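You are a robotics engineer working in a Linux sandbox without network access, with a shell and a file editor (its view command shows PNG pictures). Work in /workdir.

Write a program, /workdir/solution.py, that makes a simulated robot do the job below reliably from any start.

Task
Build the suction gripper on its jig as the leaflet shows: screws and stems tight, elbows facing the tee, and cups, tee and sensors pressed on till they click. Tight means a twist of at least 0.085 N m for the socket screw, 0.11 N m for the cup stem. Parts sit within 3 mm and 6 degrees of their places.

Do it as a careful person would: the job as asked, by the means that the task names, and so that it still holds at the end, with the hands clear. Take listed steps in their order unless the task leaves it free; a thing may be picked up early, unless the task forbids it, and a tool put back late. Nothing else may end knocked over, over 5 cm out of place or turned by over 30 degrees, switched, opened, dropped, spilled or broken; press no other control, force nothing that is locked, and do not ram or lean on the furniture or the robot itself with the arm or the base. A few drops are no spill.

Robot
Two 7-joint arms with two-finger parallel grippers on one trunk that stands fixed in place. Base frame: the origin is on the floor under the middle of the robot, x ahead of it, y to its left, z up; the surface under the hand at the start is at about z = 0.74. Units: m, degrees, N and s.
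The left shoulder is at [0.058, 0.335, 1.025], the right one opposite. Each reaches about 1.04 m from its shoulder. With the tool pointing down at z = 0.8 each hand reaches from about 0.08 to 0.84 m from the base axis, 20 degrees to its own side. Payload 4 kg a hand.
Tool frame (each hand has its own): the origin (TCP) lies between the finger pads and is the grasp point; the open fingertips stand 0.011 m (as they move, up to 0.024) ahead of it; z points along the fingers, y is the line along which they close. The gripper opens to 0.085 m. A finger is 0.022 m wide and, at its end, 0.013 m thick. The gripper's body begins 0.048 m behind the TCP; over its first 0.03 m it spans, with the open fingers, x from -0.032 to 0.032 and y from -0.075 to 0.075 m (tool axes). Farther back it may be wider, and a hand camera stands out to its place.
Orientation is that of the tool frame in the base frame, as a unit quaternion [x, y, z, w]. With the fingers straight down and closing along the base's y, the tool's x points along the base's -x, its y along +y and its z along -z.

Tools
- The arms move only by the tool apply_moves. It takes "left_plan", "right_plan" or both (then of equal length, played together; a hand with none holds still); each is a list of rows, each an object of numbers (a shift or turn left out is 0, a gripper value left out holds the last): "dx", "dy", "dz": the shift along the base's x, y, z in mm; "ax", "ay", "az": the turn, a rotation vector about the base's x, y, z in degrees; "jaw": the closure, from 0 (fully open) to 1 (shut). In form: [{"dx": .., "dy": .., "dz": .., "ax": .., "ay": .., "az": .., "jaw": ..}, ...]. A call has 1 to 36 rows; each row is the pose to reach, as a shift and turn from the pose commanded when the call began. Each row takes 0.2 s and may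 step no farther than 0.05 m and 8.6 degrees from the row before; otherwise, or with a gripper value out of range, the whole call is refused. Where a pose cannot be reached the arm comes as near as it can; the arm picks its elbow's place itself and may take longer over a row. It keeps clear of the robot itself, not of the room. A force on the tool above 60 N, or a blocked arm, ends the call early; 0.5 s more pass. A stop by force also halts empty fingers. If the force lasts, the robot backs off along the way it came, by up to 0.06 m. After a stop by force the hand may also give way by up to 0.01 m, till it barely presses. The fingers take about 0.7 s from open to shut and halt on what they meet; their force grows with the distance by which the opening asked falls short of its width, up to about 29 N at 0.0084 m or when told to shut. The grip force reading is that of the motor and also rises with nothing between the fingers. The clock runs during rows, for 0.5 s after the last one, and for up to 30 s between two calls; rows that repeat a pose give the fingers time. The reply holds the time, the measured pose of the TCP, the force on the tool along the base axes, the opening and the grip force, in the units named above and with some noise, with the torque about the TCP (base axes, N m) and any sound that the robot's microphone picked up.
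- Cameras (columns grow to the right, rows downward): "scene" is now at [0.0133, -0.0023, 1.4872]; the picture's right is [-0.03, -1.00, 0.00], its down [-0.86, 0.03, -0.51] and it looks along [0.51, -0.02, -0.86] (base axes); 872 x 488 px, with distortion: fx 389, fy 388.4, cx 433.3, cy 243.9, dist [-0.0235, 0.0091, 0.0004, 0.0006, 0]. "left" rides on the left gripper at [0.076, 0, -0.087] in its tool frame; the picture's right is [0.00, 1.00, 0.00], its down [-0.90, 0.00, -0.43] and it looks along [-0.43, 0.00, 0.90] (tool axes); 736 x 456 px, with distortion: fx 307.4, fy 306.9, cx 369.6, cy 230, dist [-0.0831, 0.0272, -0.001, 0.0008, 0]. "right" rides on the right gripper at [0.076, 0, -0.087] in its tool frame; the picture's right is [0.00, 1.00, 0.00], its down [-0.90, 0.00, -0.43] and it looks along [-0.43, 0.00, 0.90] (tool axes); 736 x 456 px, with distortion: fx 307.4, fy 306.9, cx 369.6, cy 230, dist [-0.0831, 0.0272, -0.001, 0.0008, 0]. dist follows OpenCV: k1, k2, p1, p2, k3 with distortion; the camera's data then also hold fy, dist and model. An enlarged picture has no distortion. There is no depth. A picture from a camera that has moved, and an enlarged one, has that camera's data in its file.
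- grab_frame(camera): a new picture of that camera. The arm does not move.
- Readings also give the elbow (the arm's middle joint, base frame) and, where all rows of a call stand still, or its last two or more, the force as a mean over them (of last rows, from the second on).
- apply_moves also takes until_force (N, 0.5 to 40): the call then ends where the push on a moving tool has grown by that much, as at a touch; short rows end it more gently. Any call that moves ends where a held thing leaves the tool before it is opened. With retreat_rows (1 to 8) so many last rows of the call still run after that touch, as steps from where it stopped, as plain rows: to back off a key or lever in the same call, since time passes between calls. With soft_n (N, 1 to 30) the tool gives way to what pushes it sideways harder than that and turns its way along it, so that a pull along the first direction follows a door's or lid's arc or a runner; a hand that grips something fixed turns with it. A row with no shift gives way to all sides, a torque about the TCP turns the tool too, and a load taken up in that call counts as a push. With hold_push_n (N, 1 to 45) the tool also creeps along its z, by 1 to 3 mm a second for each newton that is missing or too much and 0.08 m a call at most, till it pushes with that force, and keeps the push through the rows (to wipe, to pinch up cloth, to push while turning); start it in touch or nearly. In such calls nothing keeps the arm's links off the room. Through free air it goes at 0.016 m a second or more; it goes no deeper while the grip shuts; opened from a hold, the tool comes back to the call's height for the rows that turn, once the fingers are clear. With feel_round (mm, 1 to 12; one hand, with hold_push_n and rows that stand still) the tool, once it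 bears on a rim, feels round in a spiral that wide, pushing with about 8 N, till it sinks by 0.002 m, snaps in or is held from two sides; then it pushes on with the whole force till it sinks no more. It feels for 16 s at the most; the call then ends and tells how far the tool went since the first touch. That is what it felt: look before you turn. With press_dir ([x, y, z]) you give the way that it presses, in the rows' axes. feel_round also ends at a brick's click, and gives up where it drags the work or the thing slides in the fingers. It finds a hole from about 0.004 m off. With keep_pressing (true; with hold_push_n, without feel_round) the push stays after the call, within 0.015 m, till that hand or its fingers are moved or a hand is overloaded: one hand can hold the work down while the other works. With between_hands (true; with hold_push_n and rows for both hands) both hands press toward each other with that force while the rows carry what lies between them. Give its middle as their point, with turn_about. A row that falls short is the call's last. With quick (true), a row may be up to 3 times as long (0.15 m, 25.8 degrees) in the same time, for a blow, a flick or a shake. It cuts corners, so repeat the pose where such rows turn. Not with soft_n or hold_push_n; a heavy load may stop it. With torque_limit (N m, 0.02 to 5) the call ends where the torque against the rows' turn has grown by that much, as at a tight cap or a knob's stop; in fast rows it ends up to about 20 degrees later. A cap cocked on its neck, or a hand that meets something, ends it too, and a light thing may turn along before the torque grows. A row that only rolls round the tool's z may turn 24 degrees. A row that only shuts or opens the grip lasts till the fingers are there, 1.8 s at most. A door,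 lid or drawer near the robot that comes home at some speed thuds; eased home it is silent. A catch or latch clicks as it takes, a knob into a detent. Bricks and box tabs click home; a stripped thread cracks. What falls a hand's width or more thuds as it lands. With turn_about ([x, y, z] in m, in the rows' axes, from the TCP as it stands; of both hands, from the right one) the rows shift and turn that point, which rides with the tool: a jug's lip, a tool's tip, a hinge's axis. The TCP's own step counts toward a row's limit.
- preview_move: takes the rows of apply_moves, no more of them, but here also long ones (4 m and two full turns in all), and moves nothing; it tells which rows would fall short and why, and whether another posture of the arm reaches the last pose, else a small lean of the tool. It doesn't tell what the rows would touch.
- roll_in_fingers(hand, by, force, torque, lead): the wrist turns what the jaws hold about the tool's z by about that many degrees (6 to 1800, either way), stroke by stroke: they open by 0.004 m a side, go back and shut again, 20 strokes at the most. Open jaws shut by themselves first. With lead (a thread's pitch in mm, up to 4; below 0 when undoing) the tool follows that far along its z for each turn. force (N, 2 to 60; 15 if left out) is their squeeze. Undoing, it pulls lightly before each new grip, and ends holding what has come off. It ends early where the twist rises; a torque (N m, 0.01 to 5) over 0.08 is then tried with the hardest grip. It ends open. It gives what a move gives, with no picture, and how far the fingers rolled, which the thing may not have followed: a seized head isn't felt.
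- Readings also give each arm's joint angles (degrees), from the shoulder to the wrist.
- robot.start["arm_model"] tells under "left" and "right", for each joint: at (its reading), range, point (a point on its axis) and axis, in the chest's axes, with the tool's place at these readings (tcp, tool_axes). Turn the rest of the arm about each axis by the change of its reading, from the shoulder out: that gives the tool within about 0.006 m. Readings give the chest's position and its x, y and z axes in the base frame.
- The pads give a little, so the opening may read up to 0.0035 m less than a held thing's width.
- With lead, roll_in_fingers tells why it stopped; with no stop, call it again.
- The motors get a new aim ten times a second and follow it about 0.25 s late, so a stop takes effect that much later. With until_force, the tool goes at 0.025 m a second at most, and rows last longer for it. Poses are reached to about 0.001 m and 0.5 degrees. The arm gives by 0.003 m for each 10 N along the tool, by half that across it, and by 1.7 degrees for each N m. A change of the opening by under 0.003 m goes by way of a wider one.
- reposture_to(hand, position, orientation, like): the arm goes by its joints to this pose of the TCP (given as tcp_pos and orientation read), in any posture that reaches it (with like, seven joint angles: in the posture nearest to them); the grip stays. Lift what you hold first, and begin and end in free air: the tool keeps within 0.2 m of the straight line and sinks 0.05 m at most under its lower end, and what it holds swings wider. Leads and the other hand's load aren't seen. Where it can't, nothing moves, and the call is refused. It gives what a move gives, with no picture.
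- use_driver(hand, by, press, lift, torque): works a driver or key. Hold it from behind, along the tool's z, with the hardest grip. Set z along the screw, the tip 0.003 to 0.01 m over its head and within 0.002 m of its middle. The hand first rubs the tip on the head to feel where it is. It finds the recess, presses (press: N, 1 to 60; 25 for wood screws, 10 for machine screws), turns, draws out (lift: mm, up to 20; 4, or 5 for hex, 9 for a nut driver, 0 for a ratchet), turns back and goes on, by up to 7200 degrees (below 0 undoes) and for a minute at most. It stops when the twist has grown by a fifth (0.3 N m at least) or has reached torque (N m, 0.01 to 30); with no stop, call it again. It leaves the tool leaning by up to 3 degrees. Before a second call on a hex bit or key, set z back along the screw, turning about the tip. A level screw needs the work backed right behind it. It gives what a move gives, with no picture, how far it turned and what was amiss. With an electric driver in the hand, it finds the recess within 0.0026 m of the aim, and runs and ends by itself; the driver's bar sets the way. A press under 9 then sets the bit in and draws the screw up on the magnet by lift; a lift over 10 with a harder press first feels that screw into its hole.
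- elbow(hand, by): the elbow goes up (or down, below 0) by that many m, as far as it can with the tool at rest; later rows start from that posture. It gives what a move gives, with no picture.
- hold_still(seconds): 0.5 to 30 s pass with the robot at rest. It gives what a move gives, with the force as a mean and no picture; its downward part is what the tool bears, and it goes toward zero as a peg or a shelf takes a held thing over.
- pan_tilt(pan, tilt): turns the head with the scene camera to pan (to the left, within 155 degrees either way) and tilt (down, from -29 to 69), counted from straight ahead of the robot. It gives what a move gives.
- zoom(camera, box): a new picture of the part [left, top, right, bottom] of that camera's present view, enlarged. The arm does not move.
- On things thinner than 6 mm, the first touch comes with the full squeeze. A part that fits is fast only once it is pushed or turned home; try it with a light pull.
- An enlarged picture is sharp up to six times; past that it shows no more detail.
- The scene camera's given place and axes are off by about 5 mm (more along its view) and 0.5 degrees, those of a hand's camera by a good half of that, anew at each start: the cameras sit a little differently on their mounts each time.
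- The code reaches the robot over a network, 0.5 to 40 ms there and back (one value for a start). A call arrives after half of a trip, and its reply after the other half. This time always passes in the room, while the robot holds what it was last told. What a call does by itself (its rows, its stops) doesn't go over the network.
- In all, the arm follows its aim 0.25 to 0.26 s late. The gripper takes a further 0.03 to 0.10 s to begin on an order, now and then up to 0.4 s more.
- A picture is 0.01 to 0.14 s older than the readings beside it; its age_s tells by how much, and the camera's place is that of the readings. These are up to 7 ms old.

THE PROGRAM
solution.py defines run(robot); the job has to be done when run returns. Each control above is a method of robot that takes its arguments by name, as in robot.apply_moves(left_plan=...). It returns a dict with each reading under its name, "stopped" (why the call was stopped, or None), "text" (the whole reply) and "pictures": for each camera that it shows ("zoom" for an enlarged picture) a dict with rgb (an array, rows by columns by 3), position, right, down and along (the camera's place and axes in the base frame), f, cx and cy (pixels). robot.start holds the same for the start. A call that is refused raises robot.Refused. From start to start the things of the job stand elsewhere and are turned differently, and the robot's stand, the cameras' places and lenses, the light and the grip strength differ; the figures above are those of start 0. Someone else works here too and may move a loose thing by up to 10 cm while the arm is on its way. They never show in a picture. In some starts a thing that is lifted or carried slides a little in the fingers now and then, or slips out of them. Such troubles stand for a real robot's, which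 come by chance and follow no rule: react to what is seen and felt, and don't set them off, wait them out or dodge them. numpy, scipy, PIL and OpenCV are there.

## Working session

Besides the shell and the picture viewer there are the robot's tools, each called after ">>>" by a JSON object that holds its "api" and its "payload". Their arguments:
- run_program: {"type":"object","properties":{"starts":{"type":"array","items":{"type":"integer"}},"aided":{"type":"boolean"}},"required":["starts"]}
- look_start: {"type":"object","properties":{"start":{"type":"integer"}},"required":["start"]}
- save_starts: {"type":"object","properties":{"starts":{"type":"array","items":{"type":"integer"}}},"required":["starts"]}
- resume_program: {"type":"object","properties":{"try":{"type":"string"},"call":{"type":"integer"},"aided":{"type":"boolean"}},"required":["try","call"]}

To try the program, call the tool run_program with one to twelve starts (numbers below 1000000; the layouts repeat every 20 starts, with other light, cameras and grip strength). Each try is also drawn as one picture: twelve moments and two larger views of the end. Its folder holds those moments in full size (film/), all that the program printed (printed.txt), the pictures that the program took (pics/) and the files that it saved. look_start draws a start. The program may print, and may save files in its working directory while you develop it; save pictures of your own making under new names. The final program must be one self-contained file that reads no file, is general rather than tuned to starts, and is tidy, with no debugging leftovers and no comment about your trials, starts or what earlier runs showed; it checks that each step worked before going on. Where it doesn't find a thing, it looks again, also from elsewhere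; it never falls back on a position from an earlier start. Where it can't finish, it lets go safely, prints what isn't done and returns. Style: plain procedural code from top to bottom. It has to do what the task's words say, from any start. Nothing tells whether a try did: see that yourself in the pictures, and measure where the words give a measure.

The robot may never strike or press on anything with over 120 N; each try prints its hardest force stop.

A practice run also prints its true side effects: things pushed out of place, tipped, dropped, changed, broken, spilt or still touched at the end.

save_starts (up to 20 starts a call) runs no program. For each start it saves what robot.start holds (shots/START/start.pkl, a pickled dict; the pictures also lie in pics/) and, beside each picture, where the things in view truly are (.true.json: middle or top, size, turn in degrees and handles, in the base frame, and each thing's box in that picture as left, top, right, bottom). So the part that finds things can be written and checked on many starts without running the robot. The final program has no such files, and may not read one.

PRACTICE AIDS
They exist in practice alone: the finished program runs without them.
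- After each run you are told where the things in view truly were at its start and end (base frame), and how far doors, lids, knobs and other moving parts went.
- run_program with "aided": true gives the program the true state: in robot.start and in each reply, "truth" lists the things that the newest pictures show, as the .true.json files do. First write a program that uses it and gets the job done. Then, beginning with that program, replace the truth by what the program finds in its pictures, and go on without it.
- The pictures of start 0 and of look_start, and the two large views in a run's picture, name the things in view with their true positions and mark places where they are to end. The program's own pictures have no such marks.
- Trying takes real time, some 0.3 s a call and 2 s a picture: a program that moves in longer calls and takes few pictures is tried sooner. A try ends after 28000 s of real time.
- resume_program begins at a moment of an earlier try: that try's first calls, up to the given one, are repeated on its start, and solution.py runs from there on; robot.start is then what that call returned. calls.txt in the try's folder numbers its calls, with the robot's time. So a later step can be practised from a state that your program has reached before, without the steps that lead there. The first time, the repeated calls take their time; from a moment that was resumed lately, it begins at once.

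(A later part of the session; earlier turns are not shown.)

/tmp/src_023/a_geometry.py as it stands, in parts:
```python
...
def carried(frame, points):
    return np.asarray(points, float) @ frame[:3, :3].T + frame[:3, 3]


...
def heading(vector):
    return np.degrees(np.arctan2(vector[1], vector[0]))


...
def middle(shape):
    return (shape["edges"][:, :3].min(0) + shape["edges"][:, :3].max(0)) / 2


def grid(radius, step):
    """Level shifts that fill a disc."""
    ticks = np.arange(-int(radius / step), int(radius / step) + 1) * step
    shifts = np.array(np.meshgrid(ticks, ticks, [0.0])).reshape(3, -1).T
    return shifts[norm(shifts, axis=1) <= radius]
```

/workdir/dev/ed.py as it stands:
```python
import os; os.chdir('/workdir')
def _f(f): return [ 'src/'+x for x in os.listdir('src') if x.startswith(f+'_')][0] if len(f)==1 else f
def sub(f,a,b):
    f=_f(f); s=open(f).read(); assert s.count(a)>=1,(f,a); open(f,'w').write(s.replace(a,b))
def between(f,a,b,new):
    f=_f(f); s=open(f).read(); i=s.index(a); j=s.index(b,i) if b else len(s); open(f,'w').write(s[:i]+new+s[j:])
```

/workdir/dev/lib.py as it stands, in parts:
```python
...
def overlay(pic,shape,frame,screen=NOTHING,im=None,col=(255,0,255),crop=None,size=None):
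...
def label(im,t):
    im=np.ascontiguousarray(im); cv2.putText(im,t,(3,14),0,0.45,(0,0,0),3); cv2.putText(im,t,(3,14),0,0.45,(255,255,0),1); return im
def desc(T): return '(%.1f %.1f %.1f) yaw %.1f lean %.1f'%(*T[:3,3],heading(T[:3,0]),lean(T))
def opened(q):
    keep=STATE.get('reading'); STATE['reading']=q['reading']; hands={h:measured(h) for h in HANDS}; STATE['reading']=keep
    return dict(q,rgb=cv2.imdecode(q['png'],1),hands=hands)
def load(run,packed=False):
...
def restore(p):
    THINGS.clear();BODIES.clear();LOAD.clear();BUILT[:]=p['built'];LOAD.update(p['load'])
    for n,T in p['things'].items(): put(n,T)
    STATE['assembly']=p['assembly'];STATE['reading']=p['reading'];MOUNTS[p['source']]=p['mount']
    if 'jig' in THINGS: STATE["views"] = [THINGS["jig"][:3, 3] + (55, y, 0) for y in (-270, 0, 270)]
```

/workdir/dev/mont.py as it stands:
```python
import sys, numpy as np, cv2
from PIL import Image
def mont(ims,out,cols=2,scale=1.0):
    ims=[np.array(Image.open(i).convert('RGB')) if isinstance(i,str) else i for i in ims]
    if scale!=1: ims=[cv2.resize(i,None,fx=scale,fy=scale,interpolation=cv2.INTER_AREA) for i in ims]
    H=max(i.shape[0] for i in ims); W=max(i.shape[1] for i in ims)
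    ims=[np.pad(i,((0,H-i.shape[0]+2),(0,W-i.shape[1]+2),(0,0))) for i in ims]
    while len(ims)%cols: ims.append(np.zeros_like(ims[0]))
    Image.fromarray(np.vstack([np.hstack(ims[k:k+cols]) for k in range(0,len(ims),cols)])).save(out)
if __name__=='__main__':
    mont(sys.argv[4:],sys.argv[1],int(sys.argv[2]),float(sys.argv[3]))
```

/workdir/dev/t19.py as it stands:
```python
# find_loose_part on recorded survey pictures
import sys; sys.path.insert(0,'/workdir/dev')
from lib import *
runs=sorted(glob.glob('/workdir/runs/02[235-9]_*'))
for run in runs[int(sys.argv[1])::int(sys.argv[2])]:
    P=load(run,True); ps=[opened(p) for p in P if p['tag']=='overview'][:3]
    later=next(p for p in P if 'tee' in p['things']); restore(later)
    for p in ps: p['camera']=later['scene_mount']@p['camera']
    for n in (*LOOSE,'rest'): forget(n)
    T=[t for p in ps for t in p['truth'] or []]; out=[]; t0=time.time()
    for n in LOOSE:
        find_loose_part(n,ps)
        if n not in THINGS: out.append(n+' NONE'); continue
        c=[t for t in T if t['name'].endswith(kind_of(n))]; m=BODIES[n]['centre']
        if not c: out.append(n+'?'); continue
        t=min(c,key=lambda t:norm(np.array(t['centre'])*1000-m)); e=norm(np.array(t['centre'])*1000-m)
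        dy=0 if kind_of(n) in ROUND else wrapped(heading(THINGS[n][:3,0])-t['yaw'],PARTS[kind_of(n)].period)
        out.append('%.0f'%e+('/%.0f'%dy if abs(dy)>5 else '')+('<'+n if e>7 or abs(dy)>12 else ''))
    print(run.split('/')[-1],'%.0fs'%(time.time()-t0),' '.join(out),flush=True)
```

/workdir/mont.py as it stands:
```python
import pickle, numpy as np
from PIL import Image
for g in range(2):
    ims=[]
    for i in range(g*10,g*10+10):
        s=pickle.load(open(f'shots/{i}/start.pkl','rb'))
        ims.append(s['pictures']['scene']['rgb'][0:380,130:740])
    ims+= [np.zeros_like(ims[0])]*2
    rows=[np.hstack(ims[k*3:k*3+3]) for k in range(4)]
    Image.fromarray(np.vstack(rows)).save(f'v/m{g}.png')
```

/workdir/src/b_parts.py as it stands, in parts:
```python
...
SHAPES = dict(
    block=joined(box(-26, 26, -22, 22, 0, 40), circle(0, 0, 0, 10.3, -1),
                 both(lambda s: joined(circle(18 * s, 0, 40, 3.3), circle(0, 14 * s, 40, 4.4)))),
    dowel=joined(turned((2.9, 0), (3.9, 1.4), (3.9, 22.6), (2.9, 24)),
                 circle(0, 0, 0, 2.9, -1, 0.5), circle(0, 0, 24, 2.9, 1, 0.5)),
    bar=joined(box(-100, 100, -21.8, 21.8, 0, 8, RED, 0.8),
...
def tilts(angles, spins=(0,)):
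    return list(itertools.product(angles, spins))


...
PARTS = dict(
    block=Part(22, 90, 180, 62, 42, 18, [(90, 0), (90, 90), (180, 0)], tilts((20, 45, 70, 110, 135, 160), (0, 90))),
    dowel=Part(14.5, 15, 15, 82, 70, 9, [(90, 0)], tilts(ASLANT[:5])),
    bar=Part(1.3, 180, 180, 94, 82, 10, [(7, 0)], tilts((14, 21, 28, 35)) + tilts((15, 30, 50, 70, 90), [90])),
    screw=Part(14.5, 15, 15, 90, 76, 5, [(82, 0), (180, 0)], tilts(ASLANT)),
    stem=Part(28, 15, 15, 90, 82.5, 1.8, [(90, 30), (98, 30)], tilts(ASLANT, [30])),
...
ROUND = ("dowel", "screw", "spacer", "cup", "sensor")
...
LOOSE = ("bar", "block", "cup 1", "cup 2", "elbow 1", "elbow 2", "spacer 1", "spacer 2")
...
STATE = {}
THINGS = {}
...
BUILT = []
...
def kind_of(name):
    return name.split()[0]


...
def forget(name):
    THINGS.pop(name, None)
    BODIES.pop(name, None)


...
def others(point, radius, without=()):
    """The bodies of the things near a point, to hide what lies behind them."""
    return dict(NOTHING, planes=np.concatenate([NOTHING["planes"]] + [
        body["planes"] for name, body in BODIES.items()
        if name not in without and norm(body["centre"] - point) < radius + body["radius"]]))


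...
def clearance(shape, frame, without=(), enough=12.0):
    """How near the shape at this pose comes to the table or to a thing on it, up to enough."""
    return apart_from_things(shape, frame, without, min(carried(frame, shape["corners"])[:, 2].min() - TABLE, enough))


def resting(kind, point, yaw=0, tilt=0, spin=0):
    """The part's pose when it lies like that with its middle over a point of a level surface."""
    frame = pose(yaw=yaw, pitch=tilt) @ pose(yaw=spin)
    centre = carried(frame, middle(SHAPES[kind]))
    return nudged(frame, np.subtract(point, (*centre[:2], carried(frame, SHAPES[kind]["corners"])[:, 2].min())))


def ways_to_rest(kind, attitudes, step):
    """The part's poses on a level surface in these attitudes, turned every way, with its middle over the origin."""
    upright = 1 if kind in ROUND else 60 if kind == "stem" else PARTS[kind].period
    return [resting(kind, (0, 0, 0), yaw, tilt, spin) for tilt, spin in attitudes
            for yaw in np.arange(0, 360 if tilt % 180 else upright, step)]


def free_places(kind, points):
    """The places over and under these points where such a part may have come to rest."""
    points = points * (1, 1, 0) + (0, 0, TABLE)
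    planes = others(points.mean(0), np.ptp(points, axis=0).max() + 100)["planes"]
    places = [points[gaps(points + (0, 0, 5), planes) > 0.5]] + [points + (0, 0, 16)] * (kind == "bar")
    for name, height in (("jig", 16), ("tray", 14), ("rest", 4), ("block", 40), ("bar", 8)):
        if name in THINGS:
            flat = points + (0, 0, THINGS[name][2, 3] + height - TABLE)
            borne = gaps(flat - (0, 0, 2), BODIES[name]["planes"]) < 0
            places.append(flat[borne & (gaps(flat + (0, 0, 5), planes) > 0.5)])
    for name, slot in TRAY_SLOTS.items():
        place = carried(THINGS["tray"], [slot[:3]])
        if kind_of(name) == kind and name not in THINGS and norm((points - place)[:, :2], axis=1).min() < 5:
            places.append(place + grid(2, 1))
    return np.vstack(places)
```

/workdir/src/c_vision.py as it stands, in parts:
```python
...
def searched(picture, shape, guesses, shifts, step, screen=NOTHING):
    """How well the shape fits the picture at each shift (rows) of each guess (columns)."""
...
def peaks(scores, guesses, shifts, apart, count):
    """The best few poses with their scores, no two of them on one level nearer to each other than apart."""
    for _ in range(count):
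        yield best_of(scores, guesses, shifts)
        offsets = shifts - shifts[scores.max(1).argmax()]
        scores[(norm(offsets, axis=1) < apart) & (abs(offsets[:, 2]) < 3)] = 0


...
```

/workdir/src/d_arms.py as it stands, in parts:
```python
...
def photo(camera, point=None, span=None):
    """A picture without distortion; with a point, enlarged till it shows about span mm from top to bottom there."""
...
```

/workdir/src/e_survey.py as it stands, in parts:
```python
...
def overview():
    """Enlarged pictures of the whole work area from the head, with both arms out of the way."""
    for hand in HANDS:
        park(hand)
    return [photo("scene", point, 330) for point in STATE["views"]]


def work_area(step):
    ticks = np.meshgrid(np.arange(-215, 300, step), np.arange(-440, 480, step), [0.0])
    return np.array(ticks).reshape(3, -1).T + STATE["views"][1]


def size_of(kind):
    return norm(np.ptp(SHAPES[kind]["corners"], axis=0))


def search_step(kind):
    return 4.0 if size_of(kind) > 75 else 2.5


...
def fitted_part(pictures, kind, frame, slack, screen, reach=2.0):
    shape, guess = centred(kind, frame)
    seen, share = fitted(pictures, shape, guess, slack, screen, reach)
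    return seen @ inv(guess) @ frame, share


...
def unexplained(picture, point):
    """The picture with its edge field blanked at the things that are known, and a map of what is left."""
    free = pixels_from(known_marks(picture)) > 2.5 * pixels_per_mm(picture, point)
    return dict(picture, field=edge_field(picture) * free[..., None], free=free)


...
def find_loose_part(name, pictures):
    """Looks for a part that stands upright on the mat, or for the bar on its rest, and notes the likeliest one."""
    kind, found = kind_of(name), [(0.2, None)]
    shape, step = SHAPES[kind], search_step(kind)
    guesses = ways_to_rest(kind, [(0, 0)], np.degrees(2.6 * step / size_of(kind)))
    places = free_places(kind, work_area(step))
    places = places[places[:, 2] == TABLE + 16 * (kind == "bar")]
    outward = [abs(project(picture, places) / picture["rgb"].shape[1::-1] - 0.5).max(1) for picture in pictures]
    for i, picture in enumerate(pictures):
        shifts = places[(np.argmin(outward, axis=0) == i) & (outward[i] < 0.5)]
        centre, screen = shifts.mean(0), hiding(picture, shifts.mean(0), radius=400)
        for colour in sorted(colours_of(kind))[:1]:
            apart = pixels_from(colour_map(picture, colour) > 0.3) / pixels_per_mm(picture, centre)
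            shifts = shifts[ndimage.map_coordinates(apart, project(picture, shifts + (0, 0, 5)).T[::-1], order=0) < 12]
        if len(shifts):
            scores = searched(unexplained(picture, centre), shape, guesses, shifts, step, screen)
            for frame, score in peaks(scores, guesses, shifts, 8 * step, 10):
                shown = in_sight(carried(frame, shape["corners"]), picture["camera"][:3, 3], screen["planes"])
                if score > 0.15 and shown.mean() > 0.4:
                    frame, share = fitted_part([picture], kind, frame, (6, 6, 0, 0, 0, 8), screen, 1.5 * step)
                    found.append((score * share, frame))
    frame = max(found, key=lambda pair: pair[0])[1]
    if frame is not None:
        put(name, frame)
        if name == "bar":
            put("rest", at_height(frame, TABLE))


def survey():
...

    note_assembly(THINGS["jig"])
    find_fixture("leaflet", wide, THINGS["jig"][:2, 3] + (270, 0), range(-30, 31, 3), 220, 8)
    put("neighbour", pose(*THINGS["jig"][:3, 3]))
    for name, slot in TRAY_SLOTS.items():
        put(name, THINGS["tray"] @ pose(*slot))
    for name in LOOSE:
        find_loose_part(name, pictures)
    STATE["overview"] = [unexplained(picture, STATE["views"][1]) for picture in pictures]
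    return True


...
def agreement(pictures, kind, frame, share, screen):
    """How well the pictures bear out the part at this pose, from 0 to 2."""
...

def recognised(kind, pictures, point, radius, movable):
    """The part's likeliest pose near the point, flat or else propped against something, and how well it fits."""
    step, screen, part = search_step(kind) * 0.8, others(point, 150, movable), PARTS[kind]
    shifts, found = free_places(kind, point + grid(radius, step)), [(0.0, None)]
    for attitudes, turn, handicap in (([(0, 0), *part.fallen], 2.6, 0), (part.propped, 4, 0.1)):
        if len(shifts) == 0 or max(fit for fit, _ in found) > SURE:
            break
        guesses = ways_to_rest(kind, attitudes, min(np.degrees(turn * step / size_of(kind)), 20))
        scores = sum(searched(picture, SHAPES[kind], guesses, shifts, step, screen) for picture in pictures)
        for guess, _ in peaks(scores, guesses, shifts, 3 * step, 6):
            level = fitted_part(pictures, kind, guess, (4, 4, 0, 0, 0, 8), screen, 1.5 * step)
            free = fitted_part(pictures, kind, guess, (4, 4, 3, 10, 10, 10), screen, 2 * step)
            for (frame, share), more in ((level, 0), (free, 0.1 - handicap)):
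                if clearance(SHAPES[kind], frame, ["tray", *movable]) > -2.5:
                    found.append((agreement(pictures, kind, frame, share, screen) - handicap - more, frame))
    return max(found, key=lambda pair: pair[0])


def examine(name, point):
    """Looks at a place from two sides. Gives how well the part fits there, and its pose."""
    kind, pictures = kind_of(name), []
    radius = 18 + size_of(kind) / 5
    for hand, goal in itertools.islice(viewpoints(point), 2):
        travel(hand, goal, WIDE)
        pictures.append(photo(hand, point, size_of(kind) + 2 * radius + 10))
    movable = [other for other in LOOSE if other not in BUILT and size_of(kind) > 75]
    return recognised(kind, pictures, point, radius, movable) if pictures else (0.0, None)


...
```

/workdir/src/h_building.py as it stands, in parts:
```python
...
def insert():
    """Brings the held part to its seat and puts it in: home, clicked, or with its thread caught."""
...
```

View /workdir/v.png

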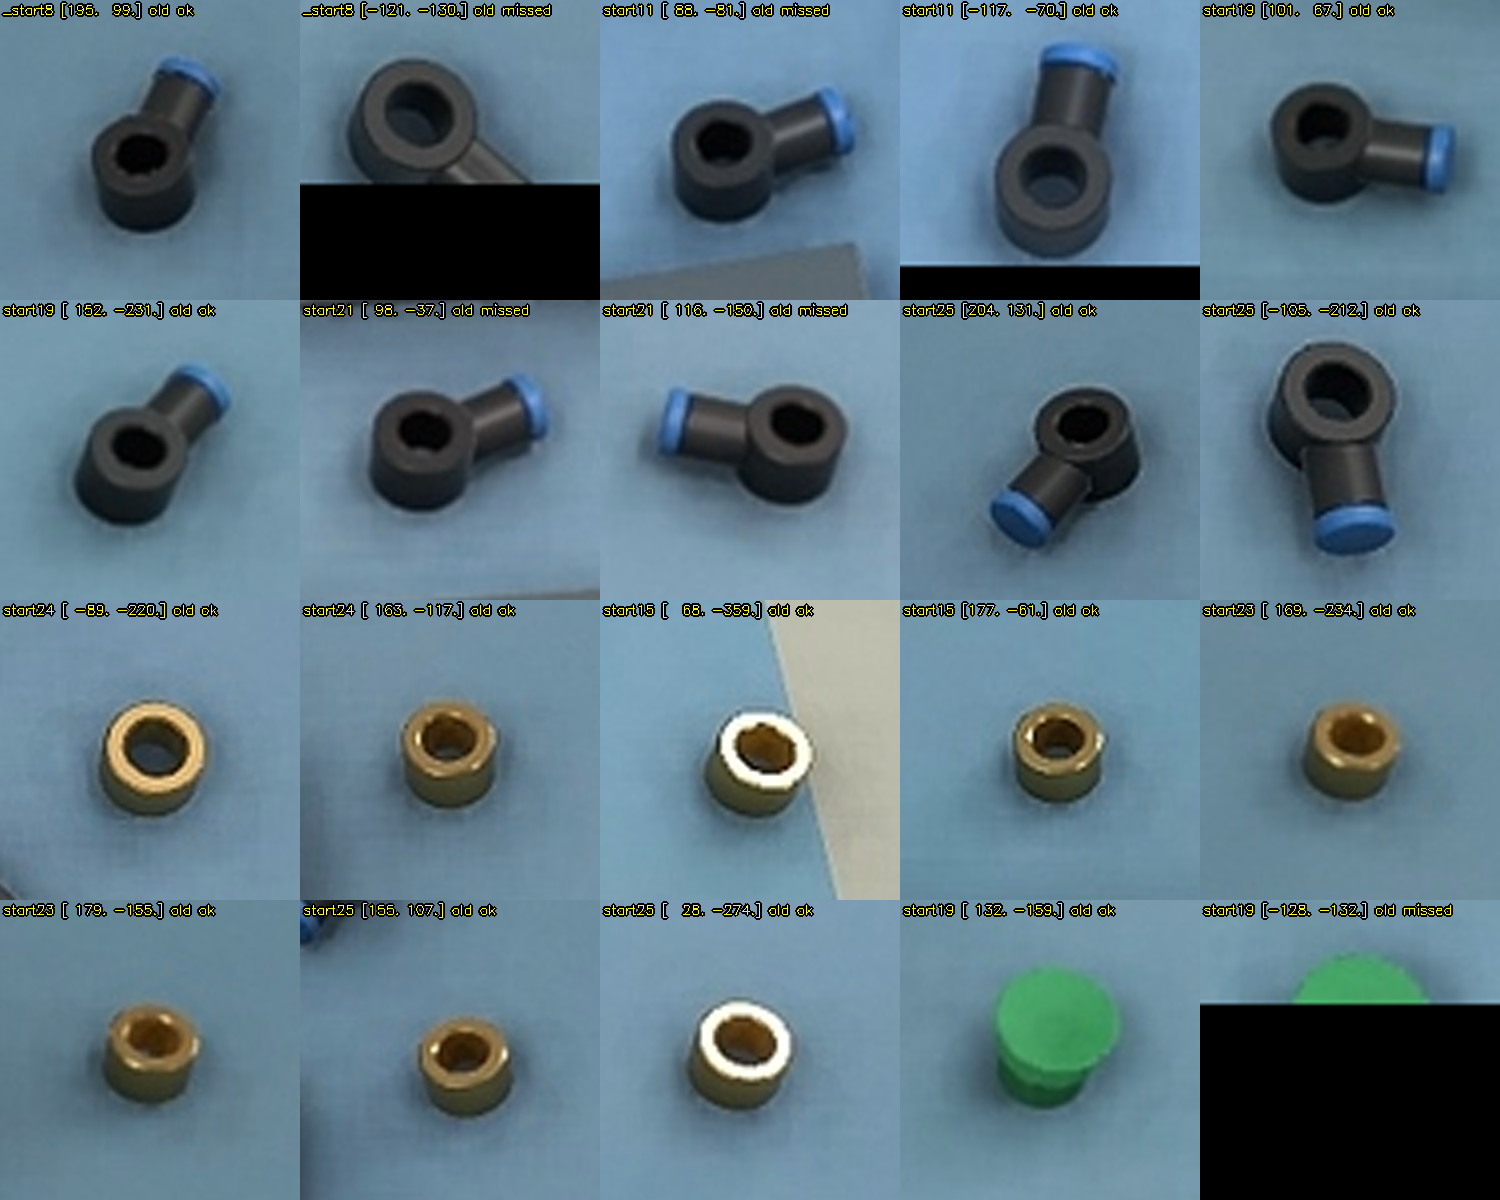

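```bash
cd /workdir; cat > dev/t21.py <<'EOF'
import sys; sys.path.insert(0,'/workdir/dev')
from lib import *
import lib
_fp=lib.fitted_part; _pk=lib.peaks; S=[0]
def pk(*a):
    for f,s in _pk(*a): S[0]=s; yield f,s
def fp(*a):
    r=_fp(*a); L.append((S[0]*r[1],S[0],r[1],(r[0][:2,3]-THINGS['jig'][:2,3]).round(),round(heading(r[0][:3,0])))); return r
lib.peaks=pk; lib.fitted_part=fp
for a in sys.argv[1:]:
    run,kind=a.split(':'); P=load(run,True); ps=[opened(p) for p in P if p['tag']=='overview'][:3]
    later=next(p for p in P if 'tee' in p['things']); restore(later)
    for p in ps: p['camera']=later['scene_mount']@p['camera']
    for n in LOOSE:
        if kind_of(n)==kind: forget(n)
    for i in '12':
        L=[]; find_loose_part(kind+' '+i,ps); print(a,i,['%.2f=%.2f*%.2f %s %d'%x for x in sorted(L,key=lambda x:-x[0])[:4]])
EOF
python3 dev/t21.py 022_start8:elbow 022_start11:elbow 023_start19:elbow 023_start21:elbow 023_start25:elbow 023_start24:spacer 022_start15:spacer 023_start23:spacer 023_start25:spacer
```

```text
022_start8:elbow 1 ['0.17=0.32*0.55 [188. 104.] -32', '0.16=0.17*0.96 [-117. -125.] -145', '0.06=0.20*0.28 [-91. 268.] 89']
022_start8:elbow 2 ['0.17=0.32*0.55 [188. 104.] -32', '0.16=0.17*0.96 [-117. -125.] -145', '0.06=0.20*0.28 [-91. 268.] 89']
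022_start11:elbow 1 ['0.52=0.64*0.82 [-124.  -69.] -11']
022_start11:elbow 2 ['0.10=0.24*0.42 [-123.  -75.] -13']
023_start19:elbow 1 ['0.47=0.56*0.85 [ 148. -227.] -41', '0.36=0.68*0.53 [102.  72.] 29', '0.08=0.23*0.34 [98. 59.] -28', '0.07=0.18*0.38 [-50.  90.] 28']
023_start19:elbow 2 ['0.36=0.68*0.53 [102.  72.] 29', '0.08=0.23*0.34 [98. 59.] -28', '0.07=0.18*0.38 [-50.  90.] 28']
023_start21:elbow 1 ['0.56=0.79*0.71 [ 116. -157.] 86', '0.33=0.75*0.44 [ 97. -32.] -167', '0.17=0.25*0.69 [ 116. -157.] 87', '0.10=0.27*0.38 [127.  41.] -72']
023_start21:elbow 2 ['0.33=0.75*0.44 [ 97. -32.] -167', '0.10=0.27*0.38 [127.  41.] -72', '0.10=0.29*0.35 [127.  56.] 107', '0.09=0.24*0.38 [193.  92.] -65']
023_start25:elbow 1 ['0.51=0.52*0.99 [ -98. -210.] 177', '0.23=0.53*0.43 [204. 124.] -98', '0.05=0.17*0.31 [174. 123.] 38', '0.04=0.18*0.21 [214. 126.] -10']
023_start25:elbow 2 ['0.30=0.58*0.51 [204. 124.] -114']
023_start24:spacer 1 ['0.68=0.72*0.96 [ -91. -219.] 0', '0.58=0.59*0.98 [ -91. -219.] 0']
023_start24:spacer 2 []
022_start15:spacer 1 ['0.45=0.51*0.88 [176. -63.] 0', '0.17=0.30*0.57 [  62. -359.] 0']
022_start15:spacer 2 ['0.17=0.30*0.57 [  62. -359.] 0']
023_start23:spacer 1 ['0.40=0.55*0.73 [ 168. -234.] 0']
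023_start23:spacer 2 []
023_start25:spacer 1 ['0.46=0.53*0.87 [150. 104.] 0', '0.18=0.36*0.49 [  25. -270.] 0']
023_start25:spacer 2 ['0.18=0.36*0.49 [  25. -270.] 0']
```

```bash
cd /workdir; cat > dev/t22.py <<'EOF'
import sys; sys.path.insert(0,'/workdir/dev')
from lib import *
ims=[]
for a in sys.argv[1:]:
    run,kind,i=a.split(':'); P=load(run,True); ps=[opened(p) for p in P if p['tag']=='overview'][:3]
    later=next(p for p in P if 'tee' in p['things']); restore(later)
    for p in ps: p['camera']=later['scene_mount']@p['camera']
    for n in LOOSE:
        if kind_of(n)==kind: forget(n)
    p=ps[int(i)]; u=unexplained(p,STATE['views'][1]); im=p['rgb'].copy(); im[~u['free']]=im[~u['free']]*.5+(127,0,127)
    ims.append(label(im,a))
cv2.imwrite('/workdir/v.png',np.vstack([np.hstack(ims[i:i+2]) for i in range(0,len(ims),2)])[...,::-1])
EOF
python3 dev/t22.py 023_start19:elbow:1 023_start24:spacer:1 023_start23:spacer:1 023_start25:elbow:1
```

```text
(no output)
```

View /workdir/v.png

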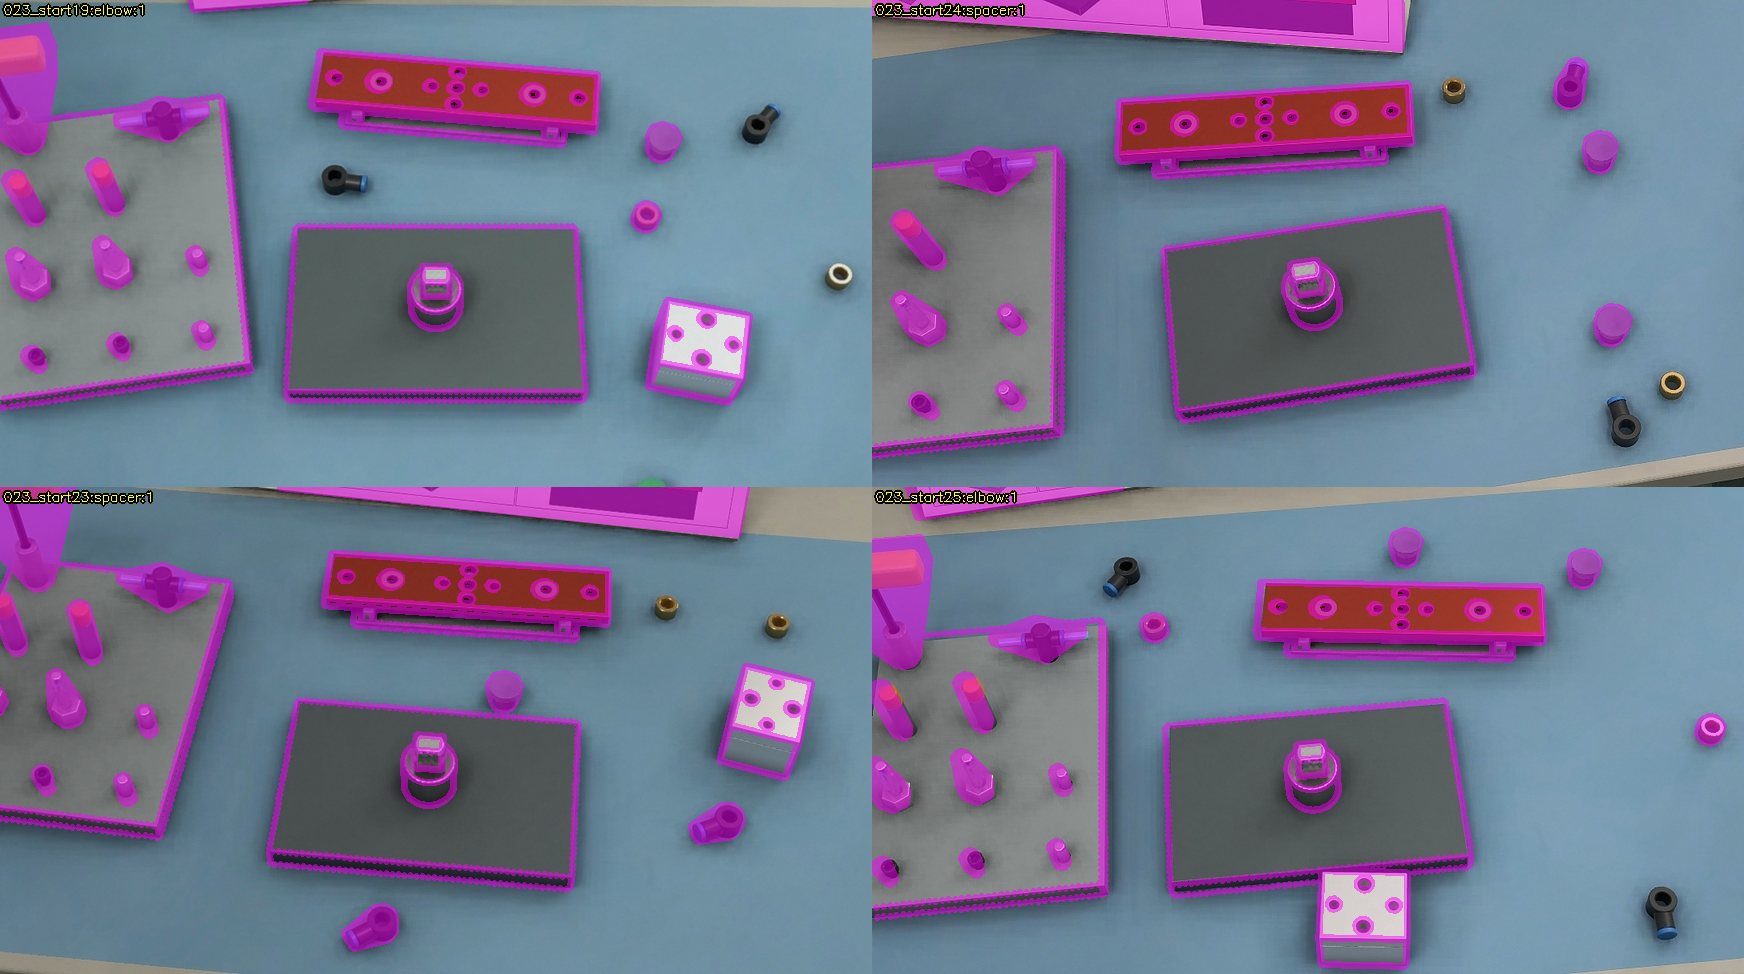

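```bash
cd /workdir; cat > /tmp/e4.py <<'EOF'
exec(open('/workdir/dev/ed.py').read())
sub('e',"scores = searched(unexplained(picture, centre), shape, guesses, shifts, step, screen)","scores = searched(unexplained(picture, centre), shape, guesses, shifts, step)")
sub('e','''    return [photo("scene", point, 330) for point in STATE["views"]]
''','''    return [photo("scene", point, 290) for point in STATE["views"]]
''')
sub('e','''    ticks = np.meshgrid(np.arange(-215, 300, step), np.arange(-440, 480, step), [0.0])
    return np.array(ticks).reshape(3, -1).T + STATE["views"][1]
''','''    ticks = np.meshgrid(np.arange(-175, 350, step), np.arange(-440, 480, step), [0.0])
    return np.array(ticks).reshape(3, -1).T + THINGS["jig"][:3, 3]
''')
sub('e','''    STATE["views"] = [THINGS["jig"][:3, 3] + (55, y, 0) for y in (-270, 0, 270)]
''','''    STATE["views"] = [THINGS["jig"][:3, 3] + (x, y, 0) for x in (-35, 170) for y in (-280, 0, 280)]
''')
sub('e','''    STATE["overview"] = [unexplained(picture, STATE["views"][1]) for picture in pictures]
''','''    STATE["overview"] = [unexplained(picture, point) for picture, point in zip(pictures, STATE["views"])]
''')
EOF
python3 /tmp/e4.py; export OMP_NUM_THREADS=1; (python3 dev/t19.py 0 2 > /tmp/a0 2>&1 &  python3 dev/t19.py 1 2 > /tmp/a1 2>&1; wait); cat /tmp/a0 /tmp/a1
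```

```text
022_start10 21s 2 1 1 0 2 1 1 0
022_start12 22s 0 1 1 0 1 1 1 1
022_start14 18s 1 1 1 2 2 1 1 1
022_start4 23s 1 1 1 0 1 1 0 1
022_start6 22s 1 2 1 2 1 2 1 2
022_start8 18s 0 1 1 1 2 elbow 2 NONE 1 1
023_start16 18s 2 2 2 1 1 2 0 1
023_start18 19s 0 2 1 1 1 1 1 1
023_start20 17s 0 2 2 1 2 1 2 1
023_start22 16s 1 1 2 1 1 1 0 1
023_start24 18s 1 1 1 1 1 2 2 1
023_start26 17s 0 3 1 3 1 2 0 2
022_start11 23s 2 2 1 1 2 2 1 2
022_start13 20s 3 3 6 4 6 3 2 2
022_start15 18s 1 2 2 2 2 2 1 spacer 2 NONE
022_start5 19s 1 1 2 2 1 1 0 2
022_start7 21s 2 1 2 2 2 5/6 2 2
022_start9 19s 2 3 1 1 3 2 1 4
023_start17 17s 2 2 1 2 2 2 2 1
023_start19 16s 1 2 1 cup 2 NONE 2 2 0 2
023_start21 21s 1 3 3 3 3 2 2 3
023_start23 19s 1 1 1 0 1 1 1 0
023_start25 16s 4 1 5 5 2 6 5 spacer 2 NONE
023_start27 19s 2 1 1 1 1 2/-7 1 1
```

```bash
cd /workdir; sed -i 's/kind, found = kind_of(name), \[(0.2, None)\]/kind, found = kind_of(name), [(0.14, None)]/' src/e_survey.py; export OMP_NUM_THREADS=1; ls -la /tmp/ds.pkl; K="bar block cup elbow spacer"; (timeout 560 python3 dev/t18.py 0 2 $K > /tmp/a0 2>&1 &  timeout 560 python3 dev/t18.py 1 2 $K > /tmp/a1 2>&1; wait); cat /tmp/a0 /tmp/a1
```

```text
-rw-r--r-- 1 agent agent 89193257 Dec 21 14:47 /tmp/ds.pkl
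bar 46s each 115 165 158 85[#86 e9 t0/19] 168 150^ 162 152 99[#249 e9 t0/4]
block 2s each 139 155 135 126 151 149 151 156
cup 2s each 142 145 65[#124 e1 t0/83] 128 55[#128 e6 t0/81] 134 151
elbow 5s each 117 114 111 117 117 121 117 137 118 99 114 102
spacer 2s each 137 112 156 neg#117:56 114 139 102 126
```

```bash
cd /workdir; cat /tmp/a1; sed -i 's/scores = sum(searched(picture, SHAPES\[kind\], guesses, shifts, step, screen) for picture in pictures)/scores = sum(searched(picture, SHAPES[kind], guesses, shifts, step) for picture in pictures)/' src/e_survey.py; export OMP_NUM_THREADS=1; K="block cup elbow spacer"; (timeout 560 python3 dev/t18.py 0 2 $K > /tmp/a0 2>&1 &  timeout 560 python3 dev/t18.py 1 2 $K > /tmp/a1 2>&1; wait); cat /tmp/a0 /tmp/a1
```

```text
bar 46s each 115 165 158 85[#86 e9 t0/19] 168 150^ 162 152 99[#249 e9 t0/4]
block 2s each 139 155 135 126 151 149 151 156
cup 2s each 142 145 65[#124 e1 t0/83] 128 55[#128 e6 t0/81] 134 151
elbow 5s each 117 114 111 117 117 121 117 137 118 99 114 102
spacer 2s each 137 112 156 neg#117:56 114 139 102 126
block 2s each 151 neg#76:37 136 156 127 141
cup 2s each 144 127 126 65[#101 e1 t0/82] 139 127 141 142 neg#175:17
elbow 3s each 109 117 132 139 110 115[#158 e3 t0/0] 101 141 108 101 125
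spacer 1s each 130 157 137 146 79[#121 e98 t90/0] 123 116 127 145
block 2s each 139 155 135 126 151 149 151 156
cup 1s each 142 145 65[#124 e1 t0/83] 128 55[#128 e6 t0/81] 134 151
elbow 4s each 117 114 111 117 117 121 117 137 118 99 114 102
spacer 1s each 137 112 156 neg#117:56 114 139 102 126
```

```bash
cd /workdir; cat > dev/t23.py <<'EOF'
# show examine cases with recognised pose
import sys; sys.path.insert(0,'/workdir/dev')
from lib import *
EX,DET=pickle.load(open('/tmp/ds.pkl','rb')); rows=[]
for k in map(int,sys.argv[1:]):
    d=EX[k]; kind=kind_of(d['name']); ps=[opened(p) for p in d['pics']]; restore(ps[0]); t=d['truth']; t0=time.time()
    mv=[o for o in LOOSE if o not in BUILT and size_of(kind)>75]
    fit,fr=recognised(kind,ps,d['point'],18+size_of(kind)/5,mv)
    print(k,d['run'],d['name'],d['point'],'old',d['old'][:60],'| now %.2f'%fit,desc(fr),carried(fr,middle(SHAPES[kind])),'truth',t and (t['centre'],t['yaw'],t['tilt']),'%.0fs'%(time.time()-t0))
    r=[label(overlay(p,SHAPES[kind],fr,others(d['point'],150,mv),crop=1.8 if kind!='bar' else 1.15,size=400),'#%d'%k) for p in ps]
    rows+=r+[r[0]*0]*(2-len(r))
while len(rows)%4: rows.append(rows[0]*0)
cv2.imwrite('/workdir/v.png',np.vstack([np.hstack(rows[i:i+4]) for i in range(0,len(rows),4)])[...,::-1])
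EOF
python3 dev/t23.py 124 128 101 86 249 121
```

```text
124 023_start19 cup 1 [ 495.6 -172.3  748.9] old True (496.2 -166.2 747.9 y-59.8 l80.0) TRUE [-0.7, 1.8, -0.4 | now 0.65 (499.4 -172.4 740.0) yaw 0.0 lean 0.0 [ 499.42 -172.4   748.9 ] truth ([0.5, -0.172, 0.749], 39.0, 83) 2s
128 023_start19 cup 2 [ 288.4 -177.6  748. ] old True (305.0 -212.1 747.9 y141.8 l80.0) TRUE [-0.1, -0.3, -0. | now 0.55 (295.7 -201.8 740.0) yaw -0.0 lean 0.0 [ 295.66 -201.8   748.9 ] truth ([0.298, -0.207, 0.749], 53.0, 81) 2s
101 023_start18 cup 2 [490.8 -63.9 749.4] old True (484.4 -56.6 747.9 y-44.8 l80.0) TRUE [0.4, -0.2, -0.4] | now 0.65 (490.8 -62.5 740.0) yaw -0.0 lean 0.0 [490.82 -62.52 748.9 ] truth ([0.491, -0.063, 0.749], -166.0, 82) 3s
86 023_start17 bar [493.1  46.3 751.2] old True (494.2 46.0 756.0 y101.8 l0.0) TRUE [-0.2, 1.0, -9.0] y | now 0.86 (494.4 46.1 756.0) yaw 101.7 lean 0.0 [494.38  46.08 760.  ] truth ([0.494, 0.047, 0.751], -78.0, 19) 56s
249 023_start27 bar [571.7  47.2 748. ] old True (571.0 45.8 756.0 y93.7 l0.0) TRUE [-0.0, 2.2, -9.0] y- | now 0.99 (569.9 47.4 756.0) yaw 92.9 lean 0.0 [569.86  47.39 760.  ] truth ([0.571, 0.048, 0.751], -87.0, 4) 66s
121 023_start19 spacer 2 [419.3 -65.3 761. ] old False | now 0.80 (420.9 -48.8 749.4) yaw -47.7 lean 89.9 [425.87 -48.87 749.39] truth ([0.379, -0.053, 0.835], 76.0, 0) 2s
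```

View /workdir/v.png

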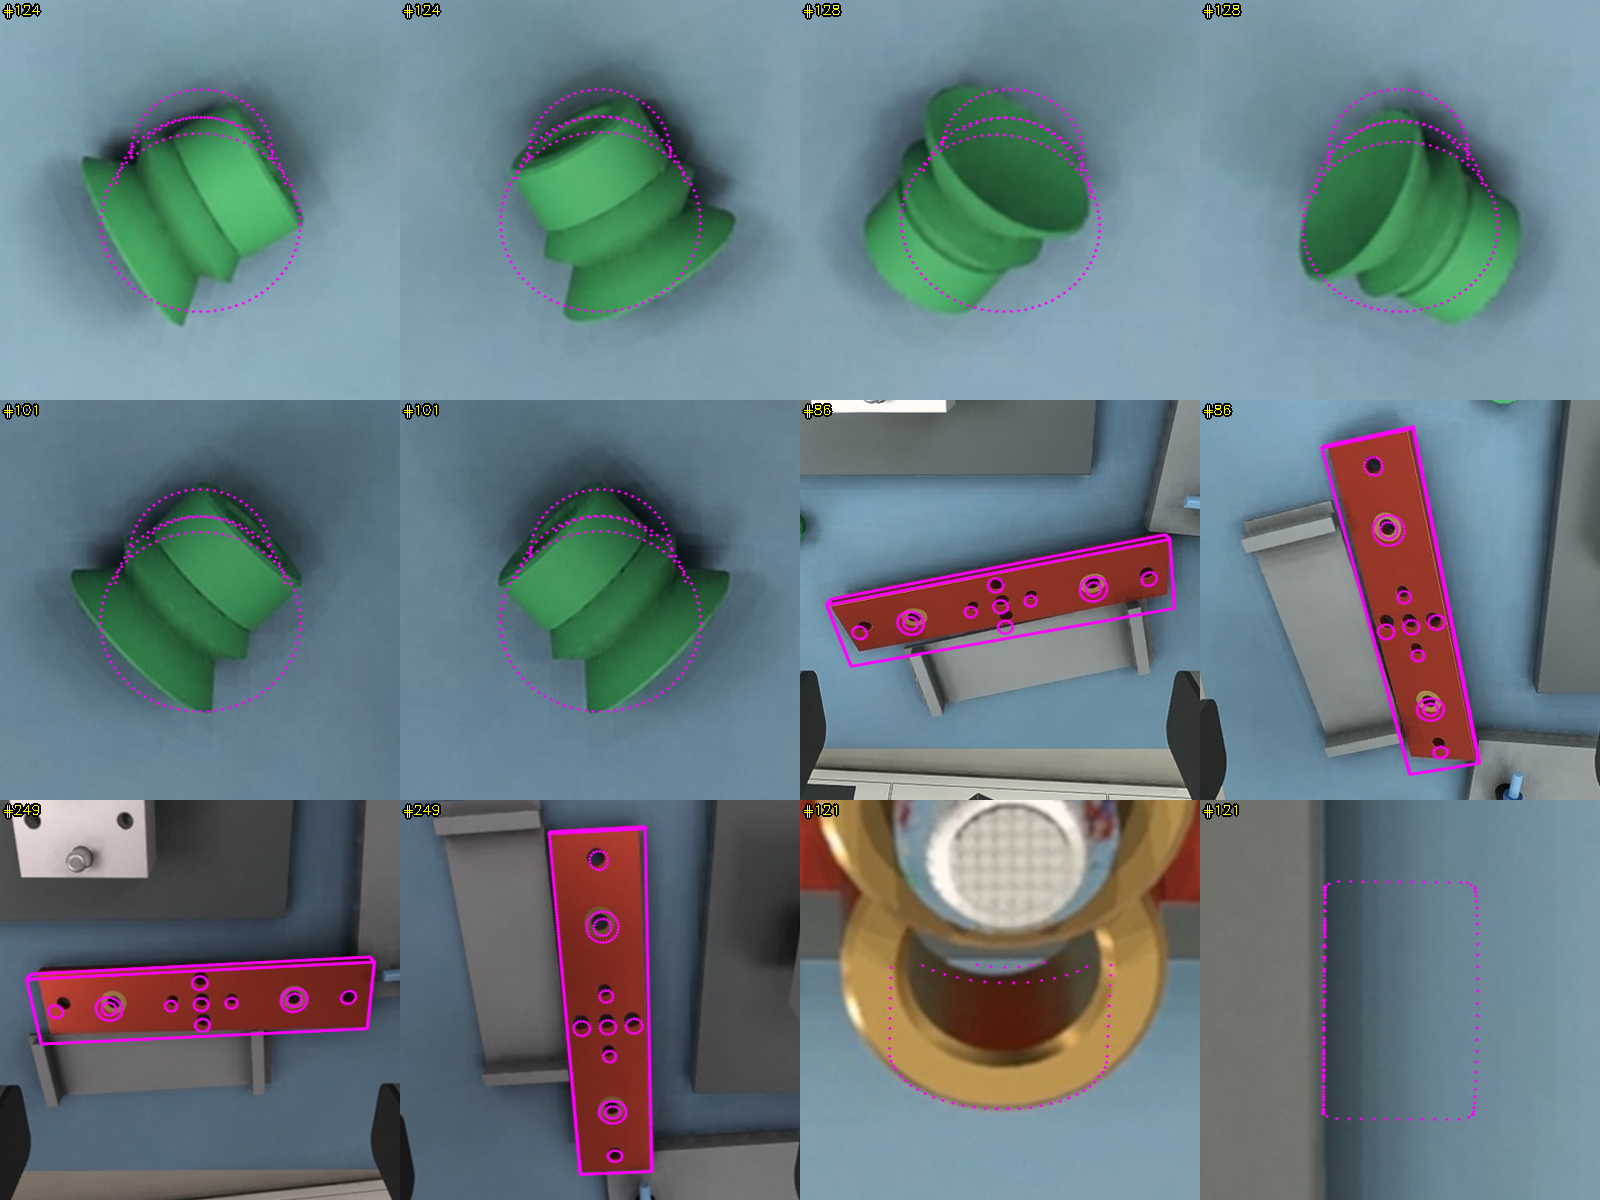

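```bash
cd /workdir; cat > /tmp/e5.py <<'EOF'
exec(open('/workdir/dev/ed.py').read())
sub('e','''    return 4.0 if size_of(kind) > 75 else 2.5
''','''    return dict(bar=6.0, block=4.0).get(kind, 2.5)
''')
between('e','def recognised(','def examine(','''def likely_poses(kind, pictures, shifts, attitudes, turn, each):
    """The rough poses that fit the pictures best, so many for each attitude at the most."""
    step, found = search_step(kind) * 0.8, []
    for attitude in attitudes:
        guesses = ways_to_rest(kind, attitude, min(np.degrees(turn * step / size_of(kind)), 20))
        scores = sum(searched(picture, SHAPES[kind], guesses, shifts, step) for picture in pictures)
        found += peaks(scores, guesses, shifts, 3 * step, each)
    return [frame for frame, _ in sorted(found, key=lambda pair: -pair[1])[:8]]


def recognised(kind, pictures, point, radius, movable):
    """The part's likeliest pose near the point, flat or else propped against something, and how well it fits."""
    step, screen, part = search_step(kind) * 0.8, others(point, 150, movable), PARTS[kind]
    shifts, found = free_places(kind, point + grid(radius, step)), [(0.0, None)]
    for attitudes, turn, each, handicap in (([(0, 0), *part.fallen], 2.6, 3, 0), (part.propped, 4, 2, 0.1)):
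        if len(shifts) == 0 or max(fit for fit, _ in found) > SURE:
            break
        for guess in likely_poses(kind, pictures, shifts, attitudes, turn, each):
            level = fitted_part(pictures, kind, guess, (4, 4, 0, 0, 0, 8), screen, 1.5 * step)
            free = fitted_part(pictures, kind, guess, (4, 4, 3, 10, 10, 10), screen, 2 * step)
            for (frame, share), less in ((level, handicap), (free, 0.1)):
                if clearance(SHAPES[kind], frame, ["tray", *movable]) > -2.5:
                    found.append((agreement(pictures, kind, frame, share, screen) - less, frame))
    return max(found, key=lambda pair: pair[0])


''')
between('b','def ways_to_rest(','def free_places(','''def ways_to_rest(kind, attitude, step):
    """The part's poses on a level surface in this attitude, turned every way, with its middle over the origin."""
    period = 360 if attitude[0] % 180 else 1 if kind in ROUND else 60 if kind == "stem" else PARTS[kind].period
    return [resting(kind, (0, 0, 0), yaw, *attitude) for yaw in np.arange(0, period, step)]


''')
sub('e',"guesses = ways_to_rest(kind, [(0, 0)], np.degrees","guesses = ways_to_rest(kind, (0, 0), np.degrees")
sub('b',"[(7, 0)], tilts((14, 21, 28, 35))","[(4.5, 0), (9, 0)], tilts((14, 21, 28, 35))")
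EOF
python3 /tmp/e5.py; export OMP_NUM_THREADS=1; K="bar cup"; (timeout 560 python3 dev/t18.py 0 2 $K > /tmp/a0 2>&1 &  timeout 560 python3 dev/t18.py 1 2 $K > /tmp/a1 2>&1; wait); cat /tmp/a0 /tmp/a1
```

```text
bar 19s each neg#12:103 150^ 150 123 157 80[#90 e10 t31/0] 132 98[#213 e7 t9/10] 140 155 105[#248 e19 t1/0]
cup 2s each 144 127 126 116 139 127 141 142 neg#175:10
bar 13s each 132 167 169 85[#86 e9 t0/19] 168 150^ 162 155 101[#249 e6 t0/4]
cup 2s each 142 145 106 128 55[#128 e6 t0/81] 134 151
```

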